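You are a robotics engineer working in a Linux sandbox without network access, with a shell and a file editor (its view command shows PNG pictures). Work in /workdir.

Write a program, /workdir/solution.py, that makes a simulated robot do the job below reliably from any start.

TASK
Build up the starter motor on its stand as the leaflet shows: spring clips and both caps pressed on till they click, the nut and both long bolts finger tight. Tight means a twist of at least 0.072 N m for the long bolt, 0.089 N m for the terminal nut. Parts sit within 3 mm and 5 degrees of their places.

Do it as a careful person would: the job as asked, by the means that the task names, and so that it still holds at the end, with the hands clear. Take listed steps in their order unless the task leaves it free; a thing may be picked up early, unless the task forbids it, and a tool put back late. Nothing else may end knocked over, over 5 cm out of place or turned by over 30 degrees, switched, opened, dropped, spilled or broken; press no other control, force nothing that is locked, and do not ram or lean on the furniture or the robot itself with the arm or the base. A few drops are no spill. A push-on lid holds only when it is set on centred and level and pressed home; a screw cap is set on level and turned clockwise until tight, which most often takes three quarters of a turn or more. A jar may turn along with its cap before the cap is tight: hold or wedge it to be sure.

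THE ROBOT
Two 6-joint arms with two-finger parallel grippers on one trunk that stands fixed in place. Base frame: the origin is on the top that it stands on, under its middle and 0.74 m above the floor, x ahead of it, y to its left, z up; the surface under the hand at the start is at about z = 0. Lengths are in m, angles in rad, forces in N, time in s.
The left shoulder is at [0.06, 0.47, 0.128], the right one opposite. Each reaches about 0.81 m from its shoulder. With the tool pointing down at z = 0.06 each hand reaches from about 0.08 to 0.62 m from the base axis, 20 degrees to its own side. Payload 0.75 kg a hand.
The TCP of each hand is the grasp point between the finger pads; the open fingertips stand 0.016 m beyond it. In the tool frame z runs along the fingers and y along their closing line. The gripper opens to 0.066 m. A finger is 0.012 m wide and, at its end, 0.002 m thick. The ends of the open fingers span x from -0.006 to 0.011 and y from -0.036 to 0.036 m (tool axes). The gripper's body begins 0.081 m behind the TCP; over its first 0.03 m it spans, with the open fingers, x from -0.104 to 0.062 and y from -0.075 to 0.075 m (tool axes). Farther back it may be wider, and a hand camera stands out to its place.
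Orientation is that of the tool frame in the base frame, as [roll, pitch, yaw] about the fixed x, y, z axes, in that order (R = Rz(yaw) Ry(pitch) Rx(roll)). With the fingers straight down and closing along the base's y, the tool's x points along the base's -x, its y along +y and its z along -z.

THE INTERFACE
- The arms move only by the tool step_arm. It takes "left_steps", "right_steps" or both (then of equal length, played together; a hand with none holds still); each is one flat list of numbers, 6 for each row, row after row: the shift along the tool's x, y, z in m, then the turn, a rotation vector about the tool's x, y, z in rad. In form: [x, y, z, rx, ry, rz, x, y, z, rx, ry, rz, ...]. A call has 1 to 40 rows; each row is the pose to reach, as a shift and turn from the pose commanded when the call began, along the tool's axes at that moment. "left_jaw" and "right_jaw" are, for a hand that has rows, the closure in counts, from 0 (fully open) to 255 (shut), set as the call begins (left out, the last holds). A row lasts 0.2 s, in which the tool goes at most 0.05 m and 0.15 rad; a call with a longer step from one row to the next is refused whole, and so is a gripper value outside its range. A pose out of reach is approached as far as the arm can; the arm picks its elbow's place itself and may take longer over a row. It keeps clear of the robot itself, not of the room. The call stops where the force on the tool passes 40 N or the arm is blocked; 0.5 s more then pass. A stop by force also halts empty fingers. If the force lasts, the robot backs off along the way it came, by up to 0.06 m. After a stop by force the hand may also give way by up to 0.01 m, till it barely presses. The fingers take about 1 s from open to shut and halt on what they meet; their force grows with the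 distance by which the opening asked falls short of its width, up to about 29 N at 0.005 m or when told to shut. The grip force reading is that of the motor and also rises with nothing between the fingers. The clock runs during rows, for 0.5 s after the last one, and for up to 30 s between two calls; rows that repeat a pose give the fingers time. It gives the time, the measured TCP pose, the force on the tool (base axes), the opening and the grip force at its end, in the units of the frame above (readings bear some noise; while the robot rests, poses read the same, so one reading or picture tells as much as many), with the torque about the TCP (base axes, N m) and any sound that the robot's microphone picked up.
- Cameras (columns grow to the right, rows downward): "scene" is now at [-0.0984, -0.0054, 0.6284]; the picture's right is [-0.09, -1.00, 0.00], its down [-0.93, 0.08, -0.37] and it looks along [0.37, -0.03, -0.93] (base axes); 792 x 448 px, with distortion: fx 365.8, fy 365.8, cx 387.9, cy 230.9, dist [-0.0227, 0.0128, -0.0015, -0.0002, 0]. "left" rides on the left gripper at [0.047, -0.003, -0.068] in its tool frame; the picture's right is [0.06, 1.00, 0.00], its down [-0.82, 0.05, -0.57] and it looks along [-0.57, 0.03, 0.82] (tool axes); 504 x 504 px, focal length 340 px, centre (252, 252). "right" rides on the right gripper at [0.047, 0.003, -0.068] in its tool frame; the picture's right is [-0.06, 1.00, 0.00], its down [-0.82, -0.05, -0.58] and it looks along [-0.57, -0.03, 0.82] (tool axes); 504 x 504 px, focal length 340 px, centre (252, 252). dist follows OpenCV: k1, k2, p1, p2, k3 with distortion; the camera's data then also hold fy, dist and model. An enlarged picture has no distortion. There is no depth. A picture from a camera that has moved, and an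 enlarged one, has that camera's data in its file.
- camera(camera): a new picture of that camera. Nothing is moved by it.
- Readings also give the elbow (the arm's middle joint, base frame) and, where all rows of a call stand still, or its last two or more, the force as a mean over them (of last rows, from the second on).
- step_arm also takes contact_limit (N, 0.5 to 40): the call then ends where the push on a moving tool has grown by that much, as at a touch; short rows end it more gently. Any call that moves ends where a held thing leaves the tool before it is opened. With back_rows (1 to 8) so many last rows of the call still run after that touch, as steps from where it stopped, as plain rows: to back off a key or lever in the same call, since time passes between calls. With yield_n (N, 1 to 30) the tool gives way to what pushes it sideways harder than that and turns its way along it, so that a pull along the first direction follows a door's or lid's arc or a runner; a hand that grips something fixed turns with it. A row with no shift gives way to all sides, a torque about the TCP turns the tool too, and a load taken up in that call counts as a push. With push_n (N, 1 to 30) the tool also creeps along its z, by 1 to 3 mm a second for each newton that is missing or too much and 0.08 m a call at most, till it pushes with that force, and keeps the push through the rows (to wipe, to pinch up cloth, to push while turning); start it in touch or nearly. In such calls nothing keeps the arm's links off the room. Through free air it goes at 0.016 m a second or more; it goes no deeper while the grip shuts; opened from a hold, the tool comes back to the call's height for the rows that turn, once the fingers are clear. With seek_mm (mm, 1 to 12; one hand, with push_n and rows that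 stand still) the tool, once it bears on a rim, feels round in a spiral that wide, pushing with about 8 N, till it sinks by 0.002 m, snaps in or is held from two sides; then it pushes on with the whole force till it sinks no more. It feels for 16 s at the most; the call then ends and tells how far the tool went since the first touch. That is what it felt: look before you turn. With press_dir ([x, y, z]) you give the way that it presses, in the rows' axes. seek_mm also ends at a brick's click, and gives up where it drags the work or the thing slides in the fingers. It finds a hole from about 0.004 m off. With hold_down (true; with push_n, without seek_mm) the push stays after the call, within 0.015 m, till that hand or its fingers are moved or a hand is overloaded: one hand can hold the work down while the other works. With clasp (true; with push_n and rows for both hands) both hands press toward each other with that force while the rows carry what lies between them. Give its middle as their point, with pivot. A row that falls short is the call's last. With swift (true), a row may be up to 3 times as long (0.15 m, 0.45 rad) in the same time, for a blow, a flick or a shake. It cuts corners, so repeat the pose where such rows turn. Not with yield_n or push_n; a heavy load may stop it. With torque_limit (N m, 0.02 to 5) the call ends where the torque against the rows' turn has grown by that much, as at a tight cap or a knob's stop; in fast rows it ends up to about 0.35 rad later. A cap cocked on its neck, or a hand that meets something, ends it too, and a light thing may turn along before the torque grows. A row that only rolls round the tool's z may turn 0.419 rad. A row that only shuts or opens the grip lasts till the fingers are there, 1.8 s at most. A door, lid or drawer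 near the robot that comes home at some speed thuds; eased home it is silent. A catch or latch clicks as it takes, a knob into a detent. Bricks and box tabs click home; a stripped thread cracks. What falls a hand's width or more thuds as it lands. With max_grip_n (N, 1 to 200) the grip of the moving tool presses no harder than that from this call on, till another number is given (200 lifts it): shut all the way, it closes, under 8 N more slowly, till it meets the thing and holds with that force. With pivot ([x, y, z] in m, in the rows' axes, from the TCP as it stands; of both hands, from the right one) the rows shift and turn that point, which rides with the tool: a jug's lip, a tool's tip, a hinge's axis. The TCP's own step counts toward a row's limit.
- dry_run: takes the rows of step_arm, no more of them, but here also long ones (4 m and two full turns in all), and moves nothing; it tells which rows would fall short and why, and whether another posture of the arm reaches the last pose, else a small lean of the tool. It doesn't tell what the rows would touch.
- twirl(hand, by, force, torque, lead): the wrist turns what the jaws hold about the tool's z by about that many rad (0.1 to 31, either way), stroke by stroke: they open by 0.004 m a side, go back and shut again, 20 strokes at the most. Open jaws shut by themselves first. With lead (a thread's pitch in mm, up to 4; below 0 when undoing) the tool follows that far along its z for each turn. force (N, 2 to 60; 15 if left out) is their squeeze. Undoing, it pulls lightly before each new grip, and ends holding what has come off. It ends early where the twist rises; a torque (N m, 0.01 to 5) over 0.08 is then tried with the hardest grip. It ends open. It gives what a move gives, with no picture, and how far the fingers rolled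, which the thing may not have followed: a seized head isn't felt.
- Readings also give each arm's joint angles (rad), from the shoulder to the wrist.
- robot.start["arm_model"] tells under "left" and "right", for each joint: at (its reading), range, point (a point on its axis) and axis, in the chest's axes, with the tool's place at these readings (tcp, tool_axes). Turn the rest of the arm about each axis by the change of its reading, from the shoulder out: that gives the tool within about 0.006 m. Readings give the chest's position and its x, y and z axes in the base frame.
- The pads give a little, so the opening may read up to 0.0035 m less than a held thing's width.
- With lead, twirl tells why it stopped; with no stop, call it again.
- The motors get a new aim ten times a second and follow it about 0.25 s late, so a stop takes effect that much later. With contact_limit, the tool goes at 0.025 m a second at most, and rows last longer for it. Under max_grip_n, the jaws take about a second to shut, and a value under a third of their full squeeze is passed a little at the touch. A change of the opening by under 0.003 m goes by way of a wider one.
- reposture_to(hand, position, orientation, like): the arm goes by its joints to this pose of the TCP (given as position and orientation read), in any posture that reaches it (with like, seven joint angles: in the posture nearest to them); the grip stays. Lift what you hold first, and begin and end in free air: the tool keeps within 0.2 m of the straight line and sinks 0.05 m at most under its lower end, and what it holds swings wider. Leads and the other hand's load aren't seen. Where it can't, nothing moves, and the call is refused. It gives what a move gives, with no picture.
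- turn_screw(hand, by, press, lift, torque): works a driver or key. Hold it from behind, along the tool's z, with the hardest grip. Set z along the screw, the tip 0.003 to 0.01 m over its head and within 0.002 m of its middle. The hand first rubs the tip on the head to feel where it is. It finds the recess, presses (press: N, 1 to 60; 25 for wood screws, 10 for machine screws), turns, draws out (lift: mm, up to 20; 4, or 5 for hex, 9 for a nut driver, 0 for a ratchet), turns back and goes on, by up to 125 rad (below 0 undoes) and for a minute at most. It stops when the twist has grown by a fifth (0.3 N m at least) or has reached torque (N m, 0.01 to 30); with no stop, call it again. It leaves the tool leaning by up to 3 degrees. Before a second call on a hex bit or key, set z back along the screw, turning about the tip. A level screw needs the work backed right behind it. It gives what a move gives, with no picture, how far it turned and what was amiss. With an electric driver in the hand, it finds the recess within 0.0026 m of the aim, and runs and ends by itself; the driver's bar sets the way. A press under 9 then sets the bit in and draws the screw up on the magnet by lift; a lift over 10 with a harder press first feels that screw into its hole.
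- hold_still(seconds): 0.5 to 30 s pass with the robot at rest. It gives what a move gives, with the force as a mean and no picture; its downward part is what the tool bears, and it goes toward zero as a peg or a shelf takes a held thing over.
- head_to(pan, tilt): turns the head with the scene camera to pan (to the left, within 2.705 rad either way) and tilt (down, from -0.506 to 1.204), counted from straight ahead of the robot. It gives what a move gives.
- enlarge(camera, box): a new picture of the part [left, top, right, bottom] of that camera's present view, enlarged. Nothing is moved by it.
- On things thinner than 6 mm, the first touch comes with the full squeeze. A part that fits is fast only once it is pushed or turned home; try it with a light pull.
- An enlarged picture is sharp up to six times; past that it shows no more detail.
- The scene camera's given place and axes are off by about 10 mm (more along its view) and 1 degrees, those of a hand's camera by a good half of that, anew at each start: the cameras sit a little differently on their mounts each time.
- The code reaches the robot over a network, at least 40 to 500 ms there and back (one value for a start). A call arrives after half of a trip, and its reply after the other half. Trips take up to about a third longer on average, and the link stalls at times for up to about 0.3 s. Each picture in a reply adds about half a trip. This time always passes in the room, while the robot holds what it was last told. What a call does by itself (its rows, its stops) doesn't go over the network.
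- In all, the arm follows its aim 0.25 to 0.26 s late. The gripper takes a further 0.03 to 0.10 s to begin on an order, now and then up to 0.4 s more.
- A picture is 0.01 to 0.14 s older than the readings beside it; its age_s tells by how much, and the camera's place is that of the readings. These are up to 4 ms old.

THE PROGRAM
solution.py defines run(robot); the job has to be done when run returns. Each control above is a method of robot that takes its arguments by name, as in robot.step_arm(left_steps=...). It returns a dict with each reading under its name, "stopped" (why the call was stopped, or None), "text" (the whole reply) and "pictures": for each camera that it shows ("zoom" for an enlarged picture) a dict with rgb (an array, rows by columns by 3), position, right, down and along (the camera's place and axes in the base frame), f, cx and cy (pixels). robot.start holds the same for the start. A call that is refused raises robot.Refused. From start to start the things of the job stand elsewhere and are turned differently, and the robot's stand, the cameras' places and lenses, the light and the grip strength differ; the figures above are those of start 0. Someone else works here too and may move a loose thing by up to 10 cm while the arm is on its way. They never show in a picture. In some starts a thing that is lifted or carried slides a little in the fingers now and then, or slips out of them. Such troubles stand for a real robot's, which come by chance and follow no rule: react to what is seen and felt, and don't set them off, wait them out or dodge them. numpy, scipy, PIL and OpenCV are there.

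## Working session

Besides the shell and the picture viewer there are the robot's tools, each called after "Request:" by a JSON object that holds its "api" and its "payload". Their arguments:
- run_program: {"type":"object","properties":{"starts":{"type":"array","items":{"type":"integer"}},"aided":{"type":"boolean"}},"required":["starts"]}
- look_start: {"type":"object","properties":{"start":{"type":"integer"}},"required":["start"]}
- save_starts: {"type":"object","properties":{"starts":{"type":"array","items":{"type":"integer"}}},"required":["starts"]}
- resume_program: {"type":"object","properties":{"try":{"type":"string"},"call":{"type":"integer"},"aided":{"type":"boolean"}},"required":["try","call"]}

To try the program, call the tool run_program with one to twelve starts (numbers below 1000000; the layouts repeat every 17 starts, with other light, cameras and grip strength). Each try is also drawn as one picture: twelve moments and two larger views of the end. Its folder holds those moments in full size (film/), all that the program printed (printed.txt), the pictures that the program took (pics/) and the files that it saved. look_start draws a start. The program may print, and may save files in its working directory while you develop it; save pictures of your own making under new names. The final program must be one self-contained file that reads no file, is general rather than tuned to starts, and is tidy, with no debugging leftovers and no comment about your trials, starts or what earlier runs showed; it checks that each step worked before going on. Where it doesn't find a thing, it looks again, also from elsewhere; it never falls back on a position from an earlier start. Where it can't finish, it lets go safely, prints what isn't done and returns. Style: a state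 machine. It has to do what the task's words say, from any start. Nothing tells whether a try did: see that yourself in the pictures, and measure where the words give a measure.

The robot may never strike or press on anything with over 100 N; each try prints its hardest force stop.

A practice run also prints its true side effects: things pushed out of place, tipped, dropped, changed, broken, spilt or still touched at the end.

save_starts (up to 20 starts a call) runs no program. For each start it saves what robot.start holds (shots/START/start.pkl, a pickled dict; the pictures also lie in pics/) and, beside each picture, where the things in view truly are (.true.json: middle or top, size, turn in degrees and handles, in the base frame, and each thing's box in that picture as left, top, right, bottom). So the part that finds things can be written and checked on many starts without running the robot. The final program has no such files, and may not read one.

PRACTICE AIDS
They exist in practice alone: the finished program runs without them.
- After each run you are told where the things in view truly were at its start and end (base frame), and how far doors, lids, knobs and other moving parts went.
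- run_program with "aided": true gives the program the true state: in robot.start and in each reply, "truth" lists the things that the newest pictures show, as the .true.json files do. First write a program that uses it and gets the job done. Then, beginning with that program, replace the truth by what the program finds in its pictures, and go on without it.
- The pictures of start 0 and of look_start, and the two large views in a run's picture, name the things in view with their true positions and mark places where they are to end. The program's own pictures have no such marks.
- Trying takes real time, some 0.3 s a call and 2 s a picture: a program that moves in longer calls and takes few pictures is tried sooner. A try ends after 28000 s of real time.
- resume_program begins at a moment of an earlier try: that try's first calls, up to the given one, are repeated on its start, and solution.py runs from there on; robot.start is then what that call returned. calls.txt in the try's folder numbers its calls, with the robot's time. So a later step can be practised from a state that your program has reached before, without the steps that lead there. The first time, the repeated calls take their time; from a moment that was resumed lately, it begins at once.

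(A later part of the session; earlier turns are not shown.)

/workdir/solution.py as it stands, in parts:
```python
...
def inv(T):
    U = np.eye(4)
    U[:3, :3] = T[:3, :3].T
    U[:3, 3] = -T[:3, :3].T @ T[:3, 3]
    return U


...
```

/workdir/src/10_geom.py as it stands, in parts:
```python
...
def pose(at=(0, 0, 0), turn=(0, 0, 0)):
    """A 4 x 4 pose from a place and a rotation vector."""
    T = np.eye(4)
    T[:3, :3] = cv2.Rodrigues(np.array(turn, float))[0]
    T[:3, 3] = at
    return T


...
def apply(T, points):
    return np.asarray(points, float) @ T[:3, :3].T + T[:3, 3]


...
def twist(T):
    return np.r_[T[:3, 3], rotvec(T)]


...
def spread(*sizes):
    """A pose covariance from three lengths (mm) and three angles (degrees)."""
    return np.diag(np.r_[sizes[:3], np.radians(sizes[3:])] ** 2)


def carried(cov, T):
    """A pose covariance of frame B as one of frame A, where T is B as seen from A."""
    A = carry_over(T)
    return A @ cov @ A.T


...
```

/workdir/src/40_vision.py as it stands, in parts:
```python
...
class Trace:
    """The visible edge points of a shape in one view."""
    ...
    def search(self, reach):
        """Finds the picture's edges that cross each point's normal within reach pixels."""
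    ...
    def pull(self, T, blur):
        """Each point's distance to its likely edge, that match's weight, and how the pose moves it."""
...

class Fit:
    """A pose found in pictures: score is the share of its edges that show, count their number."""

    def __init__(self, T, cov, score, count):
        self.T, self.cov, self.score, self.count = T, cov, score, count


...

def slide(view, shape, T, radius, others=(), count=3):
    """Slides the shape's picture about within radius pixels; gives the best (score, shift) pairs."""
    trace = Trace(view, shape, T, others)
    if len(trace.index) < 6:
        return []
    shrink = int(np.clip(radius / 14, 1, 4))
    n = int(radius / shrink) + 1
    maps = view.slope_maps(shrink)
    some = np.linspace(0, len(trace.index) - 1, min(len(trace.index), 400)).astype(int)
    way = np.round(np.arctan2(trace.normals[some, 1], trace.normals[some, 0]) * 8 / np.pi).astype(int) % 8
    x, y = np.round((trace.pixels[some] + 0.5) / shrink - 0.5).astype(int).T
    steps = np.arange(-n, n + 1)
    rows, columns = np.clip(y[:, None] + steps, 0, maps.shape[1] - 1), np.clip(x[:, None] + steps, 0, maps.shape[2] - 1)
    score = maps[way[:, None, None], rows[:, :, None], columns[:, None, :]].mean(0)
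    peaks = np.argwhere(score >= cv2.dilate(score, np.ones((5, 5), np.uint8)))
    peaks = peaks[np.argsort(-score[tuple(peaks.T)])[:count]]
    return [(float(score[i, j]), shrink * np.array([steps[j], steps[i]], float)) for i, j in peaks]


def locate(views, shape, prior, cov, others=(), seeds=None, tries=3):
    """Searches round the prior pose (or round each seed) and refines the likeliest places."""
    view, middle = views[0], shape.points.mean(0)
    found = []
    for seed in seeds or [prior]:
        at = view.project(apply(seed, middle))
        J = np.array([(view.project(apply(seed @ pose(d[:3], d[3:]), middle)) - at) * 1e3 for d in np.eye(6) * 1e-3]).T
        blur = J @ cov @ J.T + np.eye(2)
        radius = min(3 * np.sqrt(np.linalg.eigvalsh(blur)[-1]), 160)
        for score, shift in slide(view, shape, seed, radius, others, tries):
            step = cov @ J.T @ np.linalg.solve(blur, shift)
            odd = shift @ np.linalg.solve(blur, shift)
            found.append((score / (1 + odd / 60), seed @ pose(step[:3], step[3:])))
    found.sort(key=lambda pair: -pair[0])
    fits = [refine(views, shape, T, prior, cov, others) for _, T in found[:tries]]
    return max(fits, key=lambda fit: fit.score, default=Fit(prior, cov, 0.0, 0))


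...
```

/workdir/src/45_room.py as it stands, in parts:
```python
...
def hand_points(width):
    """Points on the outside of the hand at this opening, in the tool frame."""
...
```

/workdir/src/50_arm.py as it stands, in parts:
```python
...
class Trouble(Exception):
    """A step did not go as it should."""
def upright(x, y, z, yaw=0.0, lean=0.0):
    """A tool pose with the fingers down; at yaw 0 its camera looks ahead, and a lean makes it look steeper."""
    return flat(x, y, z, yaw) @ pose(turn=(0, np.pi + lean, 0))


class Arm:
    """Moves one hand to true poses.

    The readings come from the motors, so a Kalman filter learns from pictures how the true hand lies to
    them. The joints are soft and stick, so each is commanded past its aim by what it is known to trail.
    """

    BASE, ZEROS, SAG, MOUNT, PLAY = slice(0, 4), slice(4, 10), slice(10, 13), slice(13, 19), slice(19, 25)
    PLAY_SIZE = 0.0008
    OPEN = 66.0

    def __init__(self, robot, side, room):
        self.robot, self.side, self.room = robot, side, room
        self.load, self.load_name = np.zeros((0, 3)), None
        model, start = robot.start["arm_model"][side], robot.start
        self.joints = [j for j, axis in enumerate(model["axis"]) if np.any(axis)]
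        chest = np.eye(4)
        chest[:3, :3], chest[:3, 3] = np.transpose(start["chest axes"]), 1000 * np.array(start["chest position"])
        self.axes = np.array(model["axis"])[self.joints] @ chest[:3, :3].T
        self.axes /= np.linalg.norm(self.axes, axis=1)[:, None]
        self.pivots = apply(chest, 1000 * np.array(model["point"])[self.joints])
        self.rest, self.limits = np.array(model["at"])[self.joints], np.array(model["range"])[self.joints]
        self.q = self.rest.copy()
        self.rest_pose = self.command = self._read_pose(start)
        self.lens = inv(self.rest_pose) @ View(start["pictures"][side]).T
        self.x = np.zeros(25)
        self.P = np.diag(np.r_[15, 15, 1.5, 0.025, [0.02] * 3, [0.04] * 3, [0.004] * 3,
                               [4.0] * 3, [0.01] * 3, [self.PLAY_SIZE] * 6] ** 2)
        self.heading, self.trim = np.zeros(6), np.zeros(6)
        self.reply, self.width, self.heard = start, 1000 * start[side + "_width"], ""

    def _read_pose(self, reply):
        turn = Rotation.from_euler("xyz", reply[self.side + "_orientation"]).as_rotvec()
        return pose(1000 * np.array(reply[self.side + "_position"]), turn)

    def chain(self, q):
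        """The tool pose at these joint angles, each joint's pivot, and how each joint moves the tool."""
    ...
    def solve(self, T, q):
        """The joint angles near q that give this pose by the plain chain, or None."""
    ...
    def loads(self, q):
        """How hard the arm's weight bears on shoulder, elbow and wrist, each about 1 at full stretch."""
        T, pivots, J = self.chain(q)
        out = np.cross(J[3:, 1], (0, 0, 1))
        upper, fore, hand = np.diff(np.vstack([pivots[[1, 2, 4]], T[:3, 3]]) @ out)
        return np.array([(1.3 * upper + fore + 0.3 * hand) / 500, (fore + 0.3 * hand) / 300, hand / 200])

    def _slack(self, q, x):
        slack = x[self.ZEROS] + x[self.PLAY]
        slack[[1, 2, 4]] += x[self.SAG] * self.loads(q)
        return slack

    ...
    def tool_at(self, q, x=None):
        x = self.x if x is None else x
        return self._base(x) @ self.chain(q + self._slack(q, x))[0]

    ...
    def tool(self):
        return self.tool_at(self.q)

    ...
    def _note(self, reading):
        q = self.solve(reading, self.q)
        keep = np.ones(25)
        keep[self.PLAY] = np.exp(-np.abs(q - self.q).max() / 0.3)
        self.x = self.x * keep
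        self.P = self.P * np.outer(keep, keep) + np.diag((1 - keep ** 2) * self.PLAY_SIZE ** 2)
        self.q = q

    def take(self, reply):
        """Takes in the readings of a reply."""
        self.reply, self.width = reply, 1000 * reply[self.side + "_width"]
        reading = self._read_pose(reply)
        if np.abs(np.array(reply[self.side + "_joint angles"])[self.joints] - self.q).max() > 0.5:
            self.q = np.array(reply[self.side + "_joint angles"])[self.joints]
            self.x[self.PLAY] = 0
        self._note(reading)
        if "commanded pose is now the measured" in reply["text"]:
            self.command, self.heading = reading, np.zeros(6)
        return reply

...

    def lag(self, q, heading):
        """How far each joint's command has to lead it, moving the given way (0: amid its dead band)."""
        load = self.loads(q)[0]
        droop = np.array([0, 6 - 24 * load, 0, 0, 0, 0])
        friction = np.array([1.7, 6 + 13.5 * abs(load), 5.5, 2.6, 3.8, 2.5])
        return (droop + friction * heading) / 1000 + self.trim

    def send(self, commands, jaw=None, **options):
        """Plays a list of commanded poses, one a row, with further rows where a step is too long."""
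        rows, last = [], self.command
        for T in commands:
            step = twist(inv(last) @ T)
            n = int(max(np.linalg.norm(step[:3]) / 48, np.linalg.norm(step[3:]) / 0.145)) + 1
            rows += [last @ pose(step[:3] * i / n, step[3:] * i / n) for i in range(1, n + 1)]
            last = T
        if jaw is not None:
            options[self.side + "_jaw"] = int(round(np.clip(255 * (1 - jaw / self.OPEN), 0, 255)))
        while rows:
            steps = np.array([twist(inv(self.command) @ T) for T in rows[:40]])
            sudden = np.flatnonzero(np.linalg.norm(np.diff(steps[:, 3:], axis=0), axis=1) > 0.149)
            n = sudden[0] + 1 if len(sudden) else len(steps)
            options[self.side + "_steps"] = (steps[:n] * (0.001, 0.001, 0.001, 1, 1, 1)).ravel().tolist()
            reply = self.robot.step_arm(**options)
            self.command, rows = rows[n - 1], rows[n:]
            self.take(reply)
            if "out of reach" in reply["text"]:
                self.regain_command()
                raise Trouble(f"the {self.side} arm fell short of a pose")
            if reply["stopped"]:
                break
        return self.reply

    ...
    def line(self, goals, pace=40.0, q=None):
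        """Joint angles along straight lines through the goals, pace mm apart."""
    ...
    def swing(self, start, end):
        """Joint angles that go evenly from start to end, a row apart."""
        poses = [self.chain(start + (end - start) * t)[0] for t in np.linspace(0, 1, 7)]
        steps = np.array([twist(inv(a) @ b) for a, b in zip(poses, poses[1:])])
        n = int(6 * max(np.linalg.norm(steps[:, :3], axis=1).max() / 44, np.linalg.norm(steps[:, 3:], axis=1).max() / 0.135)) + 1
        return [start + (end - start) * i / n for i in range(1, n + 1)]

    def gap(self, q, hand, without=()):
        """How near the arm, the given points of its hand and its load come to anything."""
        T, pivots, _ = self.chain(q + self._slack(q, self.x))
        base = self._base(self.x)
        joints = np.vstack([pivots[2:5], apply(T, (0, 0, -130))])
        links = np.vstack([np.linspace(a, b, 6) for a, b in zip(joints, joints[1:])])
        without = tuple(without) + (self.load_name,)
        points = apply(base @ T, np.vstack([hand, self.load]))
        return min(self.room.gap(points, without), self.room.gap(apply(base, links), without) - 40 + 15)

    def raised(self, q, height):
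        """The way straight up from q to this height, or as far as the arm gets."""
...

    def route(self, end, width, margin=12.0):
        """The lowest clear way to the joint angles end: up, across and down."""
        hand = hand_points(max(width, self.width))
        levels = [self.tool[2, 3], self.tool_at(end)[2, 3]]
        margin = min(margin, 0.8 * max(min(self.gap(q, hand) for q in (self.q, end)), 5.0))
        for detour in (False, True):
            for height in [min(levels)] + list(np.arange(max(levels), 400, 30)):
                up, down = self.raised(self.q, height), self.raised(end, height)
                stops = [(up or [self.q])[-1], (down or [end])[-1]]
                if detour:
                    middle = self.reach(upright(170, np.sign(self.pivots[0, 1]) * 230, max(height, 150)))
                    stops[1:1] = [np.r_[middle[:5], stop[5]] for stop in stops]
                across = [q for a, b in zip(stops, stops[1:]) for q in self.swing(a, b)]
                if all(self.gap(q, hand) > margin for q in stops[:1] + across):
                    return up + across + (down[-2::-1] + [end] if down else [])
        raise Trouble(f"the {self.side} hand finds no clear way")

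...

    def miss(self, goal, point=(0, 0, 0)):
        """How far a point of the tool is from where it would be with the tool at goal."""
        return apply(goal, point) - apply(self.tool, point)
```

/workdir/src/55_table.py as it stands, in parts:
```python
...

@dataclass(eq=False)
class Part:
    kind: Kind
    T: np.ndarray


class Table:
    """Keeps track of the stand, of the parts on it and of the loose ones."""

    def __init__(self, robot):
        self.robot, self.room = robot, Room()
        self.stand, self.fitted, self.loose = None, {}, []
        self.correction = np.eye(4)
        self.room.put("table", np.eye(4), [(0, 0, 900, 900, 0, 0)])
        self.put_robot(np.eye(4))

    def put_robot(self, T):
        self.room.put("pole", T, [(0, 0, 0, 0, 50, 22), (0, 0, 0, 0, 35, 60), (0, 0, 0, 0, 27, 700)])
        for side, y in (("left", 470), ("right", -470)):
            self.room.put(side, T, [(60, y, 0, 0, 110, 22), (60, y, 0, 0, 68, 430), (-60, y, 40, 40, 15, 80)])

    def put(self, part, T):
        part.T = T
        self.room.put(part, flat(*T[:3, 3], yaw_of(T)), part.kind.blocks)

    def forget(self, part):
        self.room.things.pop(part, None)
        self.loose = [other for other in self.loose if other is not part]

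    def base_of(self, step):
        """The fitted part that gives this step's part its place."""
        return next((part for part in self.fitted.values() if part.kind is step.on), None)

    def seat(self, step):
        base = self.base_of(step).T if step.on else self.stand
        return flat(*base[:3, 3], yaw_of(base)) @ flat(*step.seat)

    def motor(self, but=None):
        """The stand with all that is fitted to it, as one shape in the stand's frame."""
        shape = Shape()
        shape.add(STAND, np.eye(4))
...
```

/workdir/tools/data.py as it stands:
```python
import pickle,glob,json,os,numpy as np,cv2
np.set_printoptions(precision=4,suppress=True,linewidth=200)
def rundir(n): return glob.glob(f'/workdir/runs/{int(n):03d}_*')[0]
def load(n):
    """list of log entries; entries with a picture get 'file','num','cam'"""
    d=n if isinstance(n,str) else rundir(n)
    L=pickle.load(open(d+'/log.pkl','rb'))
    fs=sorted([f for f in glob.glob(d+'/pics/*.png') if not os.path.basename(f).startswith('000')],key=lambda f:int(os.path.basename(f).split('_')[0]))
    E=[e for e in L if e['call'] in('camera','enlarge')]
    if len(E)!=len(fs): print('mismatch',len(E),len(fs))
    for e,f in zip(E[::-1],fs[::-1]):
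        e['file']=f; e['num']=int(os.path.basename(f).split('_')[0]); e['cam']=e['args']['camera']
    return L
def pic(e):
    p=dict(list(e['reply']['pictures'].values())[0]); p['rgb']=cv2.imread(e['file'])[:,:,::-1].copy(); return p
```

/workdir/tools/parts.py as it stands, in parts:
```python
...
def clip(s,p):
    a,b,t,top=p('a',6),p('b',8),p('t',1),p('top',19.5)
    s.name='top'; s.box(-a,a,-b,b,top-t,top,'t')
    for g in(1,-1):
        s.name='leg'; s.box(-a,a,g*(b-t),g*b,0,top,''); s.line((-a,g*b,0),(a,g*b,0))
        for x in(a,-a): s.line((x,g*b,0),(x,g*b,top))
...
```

View /tmp/a.png

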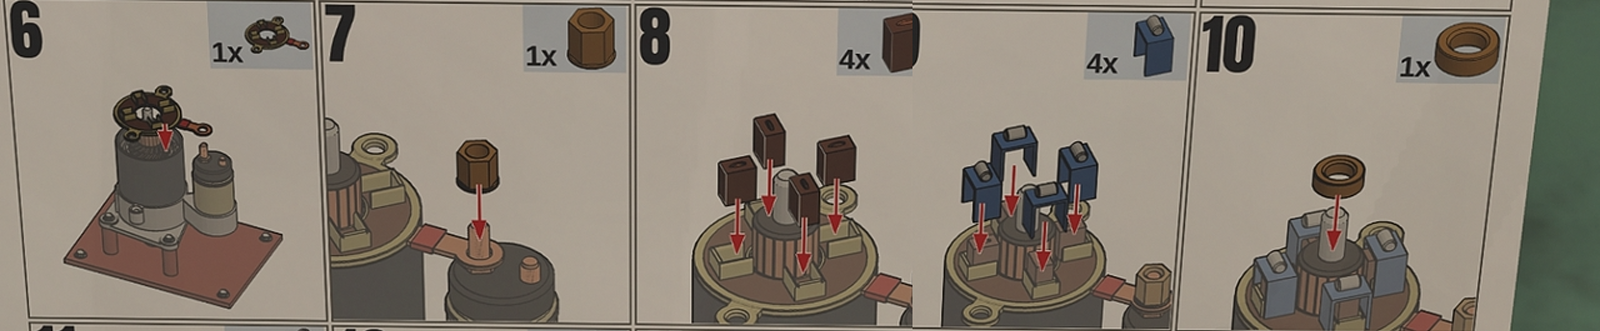

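```bash
cd /workdir && python - <<'E'
s=open('src/40_vision.py').read()
a=s.index('class Fit:'); b=s.index('def slide(')
s=s[:a]+'''@dataclass
class Fit:
    """A pose found in pictures."""
    T: np.ndarray
    score: float = 0.0          # the share of its edges that show
    count: int = 0              # how many points of them are in view
    seen: np.ndarray = None     # the pose by the pictures alone
    doubt: np.ndarray = None    # and its covariance


def blend(prior, cov, seen, doubt):
    """The likeliest pose, given two estimates of it."""
    step = cov @ np.linalg.solve(cov + doubt, twist(inv(prior) @ seen))
    return prior @ pose(step[:3], step[3:])


def refine(views, shape, T, prior, cov, others=(), reaches=(6, 3, 2)):
    """Draws the shape's edges onto the pictures' edges, from T on, within what the prior pose allows."""
    firmness = np.linalg.inv(cov)
    for reach in reaches:
        traces = [t for t in (Trace(view, shape, T, others) for view in views) if len(t.index) >= 6]
        if not traces:
            return Fit(prior)
        for trace in traces:
            trace.search(reach + 1)
        for blur in np.linspace(reach * 0.6, max(reach * 0.3, 0.8), 5):
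            H, g, shown, last = np.linalg.inv(spread(50, 50, 50, 30, 30, 30)), np.zeros(6), [], T
            for trace in traces:
                gap, weight, J, best = trace.pull(T, blur)
                weight = weight / (0.5 * blur) ** 2 / max(2.0, len(gap) / 60)
                H += J.T @ (J * weight[:, None])
                g += J.T @ (weight * gap)
                shown.append(best)
            step = np.linalg.solve(H + firmness, g - firmness @ twist(inv(prior) @ T))
            T = T @ pose(step[:3], step[3:])
    shown, step = np.concatenate(shown), np.linalg.solve(H, g)
    return Fit(T, float(shown.mean()), len(shown), last @ pose(step[:3], step[3:]),
               np.linalg.inv(H) + model_doubt(traces[0].points, apply(inv(T), views[0].T[:3, 3])))


def model_doubt(points, eye):
    """What a shape's own small faults do to its fitted pose: mostly to its distance and its turn."""
    middle = points.mean(0)
    angle = 0.08 / np.sqrt(points.var(0).sum())
    cov = np.diag([0.05 ** 2] * 3 + [angle ** 2] * 3)
    cov[:3, :3] += np.outer(eye - middle, eye - middle) * angle ** 2
    return carried(cov, pose(middle))


'''+s[b:]
s=s.replace("default=Fit(prior, cov, 0.0, 0))","default=Fit(prior))")
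open('src/40_vision.py','w').write(s)

s=open('src/50_arm.py').read()
s=s.replace('''    OPEN = 66.0
''','''    STIFFNESS = np.array([43, 265, 227, 10.4, 37, 10.4])                 # N m for each rad
    TRAIL_DOUBT = np.array([0.5, 3, 2, 1, 1, 1]) / 1000
    OPEN = 66.0
''')
s=s.replace("self.load, self.load_name = np.zeros((0, 3)), None","self.load, self.weight = np.zeros((0, 3)), 0.0")
s=s.replace('''        self.heading, self.trim = np.zeros(6), np.zeros(6)
''','''        self.heading, self.trim = np.zeros(6), np.zeros((6, 2))
        self.trim_doubt = self.TRAIL_DOUBT[:, None, None] ** 2 * np.eye(2)
''')
s=s.replace('''        self.P = self.P * np.outer(keep, keep) + np.diag((1 - keep ** 2) * self.PLAY_SIZE ** 2)
''','''        self.P = self.P * np.outer(keep, keep) + np.diag((1 - keep ** 2) * self.PLAY_SIZE ** 2)
        keep = np.exp(-np.abs(q - self.q)[:5].max() / 1.5)
        self.trim = self.trim * keep
        self.trim_doubt = self.trim_doubt * keep ** 2 + (1 - keep ** 2) * self.TRAIL_DOUBT[:, None, None] ** 2 * np.eye(2)
''')
s=s.replace('''        reading = self._read_pose(reply)
        if np.abs(''','''        self.heard += " " + str(reply.get("sound") or "")
        reading = self._read_pose(reply)
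        if np.abs(''')
a=s.index('    def lag('); b=s.index('    def send(')
s=s[:a]+'''    def lag(self, q, heading, push=0.0):
        """How far each joint's command has to lead it, moving the given way (0: amid its dead band)
        and pushing down with so many N."""
        load = self.loads(q)[0]
        droop = np.array([0, 6 - 24 * load, 0, 0, 0, 0]) / 1000 + self.trim[:, 0]
        friction = np.array([1.7, 6 + 13.5 * abs(load), 5.5, 2.6, 3.8, 2.5]) / 1000 + self.trim[:, 1]
        T, _, J = self.chain(q + self._slack(q, self.x))
        lever = T[:3, :3] @ self.load.mean(0) if len(self.load) else np.zeros(3)
        rise = J[2] + np.cross(J[3:].T, lever)[:, 2]
        return droop + friction * heading + (self.weight - push) * rise / 1000 / self.STIFFNESS

    def learn_lag(self, aim, moved):
        """Learns from where the joints that were moved through free air have come to rest."""
        for j in np.flatnonzero(moved):
            h, doubt = np.array([1, self.heading[j]]), self.trim_doubt[j]
            gain = doubt @ h / (h @ doubt @ h + (0.3 * self.TRAIL_DOUBT[j]) ** 2)
            self.trim[j] += gain * np.clip(aim[j] - self.q[j], -4 * self.TRAIL_DOUBT[j], 4 * self.TRAIL_DOUBT[j])
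            self.trim_doubt[j] += (0.2 * self.TRAIL_DOUBT[j]) ** 2 * np.eye(2) - np.outer(gain, h @ doubt)

'''+s[b:]
s=s.replace('''        without = tuple(without) + (self.load_name,)
        points = apply(base @ T, np.vstack([hand, self.load]))
        return min(self.room.gap(points, without), self.room.gap(apply(base, links), without) - 40 + 15)
''','''        points = apply(base @ T, np.vstack([hand, self.load]))
        return min(self.room.gap(points, without), self.room.gap(apply(base, links), (self.side, *without)) - 25)
''')
a=s.index('    def route('); b=s.index('    def miss(')
s=s[:a]+'''    def route(self, end, width):
        """The lowest clear way to the joint angles end: up, across and down."""
        hand = hand_points(max(width, self.width))
        levels = [self.tool[2, 3], self.tool_at(end)[2, 3]]
        for margin, detour in ((12, False), (12, True), (5, False), (5, True), (-5, False)):
            for height in [min(levels)] + list(np.arange(max(levels), 400, 20)):
                up, down = self.raised(self.q, height), self.raised(end, height)
                stops = [(up or [self.q])[-1], (down or [end])[-1]]
                if detour:
                    middle = self.reach(upright(200, np.sign(self.pivots[0, 1]) * 230, np.clip(height, 150, 300)))
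                    stops[1:1] = [np.r_[middle[:5], stop[5]] for stop in stops]
                across = [q for a, b in zip(stops, stops[1:]) for q in self.swing(a, b)]
                finer = [(a + b) / 2 for a, b in zip(stops[:1] + across, across)]
                if all(self.gap(q, hand, (self.side,)) > margin for q in stops[:1] + across + finer):
                    return up + across + (down[-2::-1] + [end] if down else [])
        raise Trouble(f"the {self.side} hand finds no clear way")

    def follow(self, path, rest=1, jaw=None, push=None, **options):
        """Leads each joint along the path by what it trails. With a push (N) it is to touch something."""
        start = last = self.q
        commands = []
        for q in path:
            moving = np.abs(q - last) > 0.0007
            self.heading = np.where(moving, np.sign(q - last), self.heading)
            last = np.where(moving, q, last)
            commands.append(self.chain(q + self.lag(q, self.heading))[0])
        if push:
            commands += [self.chain(q + self.lag(q, self.heading, force))[0] for force in np.linspace(0, push, int(push / 3) + 2)[1:]]
        reply = self.send(commands + commands[-1:] * rest, jaw, **options)
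        if reply["stopped"]:
            raise Trouble(f"the {self.side} arm was stopped: {reply['stopped']}")
        if push is None and rest:
            self.learn_lag(path[-1], last != start)

    def move(self, *goals, pace=40.0, **options):
        """Goes through the true poses in straight lines."""
        self.follow(self.line(goals, pace), **options)

    def travel(self, goal, jaw=None, rest=2):
        """Goes to a pose by a clear way."""
        end = self.reach(goal)
        if end is None:
            raise Trouble(f"the {self.side} hand cannot reach a pose")
        self.follow(self.route(end, jaw or 0), rest, jaw)

    def settle(self, goal, point=(0, 0, 0), within=0.4):
        """Corrects the place of a point of the tool, chiefly sideways."""
        for _ in range(3):
            miss = self.miss(goal, point)
            if np.hypot(*miss[:2]) < within and abs(miss[2]) < 4 * within:
                break
            self.move(goal, pace=10)

    def relax(self, jaw=None, rows=1):
        """Stops pushing, without moving."""
        self.heading = np.zeros(6)
        self.send([self.chain(self.q + self.lag(self.q, self.heading))[0]] * rows, jaw)

    def allows(self, *goals):
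        """Whether the robot's own guard lets the hand go to these poses."""
        steps = np.array([twist(inv(self.command) @ self.chain(self.reach(goal))[0]) for goal in goals])
        rows = (steps * (0.001, 0.001, 0.001, 1, 1, 1)).ravel().tolist()
        return self.robot.dry_run(**{self.side + "_steps": rows})["text"]

'''+s[b:]
open('src/50_arm.py','w').write(s)
E
python - <<'E'
import sys; sys.path.insert(0,'/workdir/tools')
from data import *
L=load(10)
for e in L:
    if e['call']=='dry_run': print(e['reply'])
e=[e for e in L if e['call']=='step_arm'][3]; print(e['reply'].keys()); print(e['reply']['text']); print(e['reply']['right_position'],e['reply']['right_joint angles'],e['reply']['right_orientation'])
e=[e for e in L if e['call']=='camera'][3]; print(e['reply'].keys(),e['reply']['pictures'], e['reply'].get('truth')[:1])
for n in (8,9):
  for e in load(n):
    if 'out of reach' in e['reply'].get('text',''): print(e['reply']['text'][-400:]); break
E
```

```text
{'stopped': None, 'text': 'every row is in reach', 'every row is in reach': '', 'truth': [{'name': 'drive pinion', 'centre': [0.243, 0.191, 0.022], 'size': [0.04, 0.04, 0.043], 'yaw': -69.0, 'tilt': 0, 'foot_top_z': [0.0, 0.043]}, {'name': 'round centre plate', 'centre': [0.335, 0.28, 0.01], 'size': [0.063, 0.063, 0.019], 'yaw': -79.0, 'tilt': 0, 'foot_top_z': [0.0, 0.019]}, {'name': 'field housing', 'centre': [0.116, 0.132, 0.032], 'size': [0.07, 0.07, 0.064], 'yaw': -91.0, 'tilt': 0, 'foot_top_z': [0.0, 0.064]}, {'name': 'small armature', 'centre': [0.26, -0.253, 0.093], 'size': [0.049, 0.049, 0.178], 'yaw': -90.0, 'tilt': 0, 'foot_top_z': [0.004, 0.182]}, {'name': 'strapped brush holder', 'centre': [0.167, 0.291, 0.008], 'size': [0.106, 0.103, 0.016], 'yaw': -85.0, 'tilt': 0, 'foot_top_z': [0.0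, 0.016]}, {'name': 'thrust collar', 'centre': [0.022, 0.072, 0.004], 'size': [0.019, 0.019, 0.007], 'yaw': -88.0, 'tilt': 0, 'foot_top_z': [0.0, 0.007]}, {'name': 'eared end cover', 'centre': [0.035, 0.256, 0.023], 'size': [0.071, 0.101, 0.046], 'yaw': -110.0, 'tilt': 0, 'foot_top_z': [0.0, 0.046]}, {'name': 'copper brush', 'centre': [0.143, -0.151, 0.008], 'size': [0.012, 0.008, 0.016], 'yaw': -113.0, 'tilt': 0, 'foot_top_z': [0.0, 0.016]}, {'name': 'copper brush', 'centre': [0.138, -0.26, 0.008], 'size': [0.012, 0.008, 0.016], 'yaw': -110.0, 'tilt': 0, 'foot_top_z': [0.0, 0.016]}, {'name': 'copper brush', 'centre': [0.075, -0.157, 0.008], 'size': [0.012, 0.008, 0.016], 'yaw': -90.0, 'tilt': 0, 'foot_top_z': [0.0, 0.016]}, {'name': 'copper brush', 'centre': [0.133, -0.201, 0.008], 'size': [0.012, 0.008, 0.016], 'yaw': -96.0, 'tilt': 0, 'foot_top_z': [0.0, 0.016]}, {'name': 'spring clip', 'centre': [0.076, -0.092, 0.012], 'size': [0.012, 0.016, 0.024], 'yaw': -66.0, 'tilt': 0, 'foot_top_z': [0.0, 0.024]}, {'name': 'spring clip', 'centre': [0.182, -0.267, 0.012], 'size': [0.012, 0.016, 0.024], 'yaw': -106.0, 'tilt': 0, 'foot_top_z': [0.0, 0.024]}, {'name': 'spring clip', 'centre': [0.058, -0.285, 0.012], 'size': [0.012, 0.016, 0.024], 'yaw': -76.0, 'tilt': 0, 'foot_top_z': [0.0, 0.024]}, {'name': 'spring clip', 'centre': [0.174, -0.393, 0.012], 'size': [0.012, 0.016, 0.024], 'yaw': -103.0, 'tilt': 0, 'foot_top_z': [0.0, 0.024]}, {'name': 'long bolt', 'centre': [0.26, -0.31, 0.063], 'size': [0.013, 0.013, 0.117], 'yaw': -90.0, 'tilt': 0, 'foot_top_z': [0.004, 0.121]}], 'pictures': {}}
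dict_keys(['stopped', 'text', 'time_s', 'left_position', 'left_orientation', 'left_ft_force', 'left_mean force', 'left_wrist_torque', 'left_width', 'left_grip_force', 'left_joint angles', 'left_elbow', 'right_position', 'right_orientation', 'right_ft_force', 'right_mean force', 'right_wrist_torque', 'right_width', 'right_grip_force', 'right_joint angles', 'right_elbow', "right joints allow a turn about the tool's z of", 'chest position', 'chest axes', 'head pan, tilt', 'truth', 'pictures'])
time_s: 16.8
left_position: [0.3001, 0.4701, 0.3258]
left_orientation: [3.14, -0.009, -3.14]
left_ft_force: [-0.4, -0.2, -0.8]
left_mean force: [-0.05, 0.07, -0.41]
left_wrist_torque: [0.05, -0.09, 0.03]
left_width: 0.0659
left_grip_force: 0.0
left_joint angles: [0.0, -0.335, 0.0, 1.587, -0.002, 1.902, 0.002]
left_elbow: [0.0182, 0.4677, 0.4305]
right_position: [0.1851, -0.0189, 0.2762]
right_orientation: [3.14, -0.417, 1.972]
right_ft_force: [-5.1, -12.3, -7.2]
right_mean force: [-6.15, -12.57, -7.64]
right_wrist_torque: [0.07, -0.15, -0.05]
right_width: 0.066
right_grip_force: 0.1
right_joint angles: [1.176, 0.175, 0.0, 1.243, 0.297, 1.428, 2.347]
right_elbow: [0.103, -0.3678, 0.4124]
right joints allow a turn about the tool's z of: [0.698, -5.411]
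chest position: [0.0001, -0.0001, 0.128]
chest axes: [[1.0, 0.0, 0.0], [0.0, 1.0, 0.0], [0.0, 0.0, 1.0]]
head pan, tilt: [-0.087, 1.196]
[0.1851, -0.0189, 0.2762] [1.176, 0.175, 0.0, 1.243, 0.297, 1.428, 2.347] [3.14, -0.417, 1.972]
dict_keys(['stopped', 'text', 'taken', 'truth', 'pictures']) {'right': {'position': array([ 0.1817, -0.0044,  0.3581]), 'right': array([ 0.9403,  0.3395, -0.0236]), 'down': array([ 0.3375, -0.9211,  0.194 ]), 'along': array([ 0.0441, -0.1905, -0.9807]), 'f': 339.9, 'cx': 252.0, 'cy': 252.0, 'age_s': 0.041}} [{'name': 'drive pinion', 'centre': [0.243, 0.191, 0.022], 'size': [0.04, 0.04, 0.043], 'yaw': -69.0, 'tilt': 0, 'foot_top_z': [0.0, 0.043]}]
403]
right_elbow: [0.0581, -0.3053, 0.3881]
right hand out of reach, approached as far as the arm can: row 10 (row 10: the arm would meet the robot's body; short by 0.015 m and 0.0 rad)
right joints allow a turn about the tool's z of: [3.316, 0.0]
chest position: [0.0001, -0.0001, 0.128]
chest axes: [[1.0, 0.0, 0.0], [0.0, 1.0, 0.0], [0.0, 0.0, 1.0]]
head pan, tilt: [-0.087, 1.196]
stops so far: 1
```

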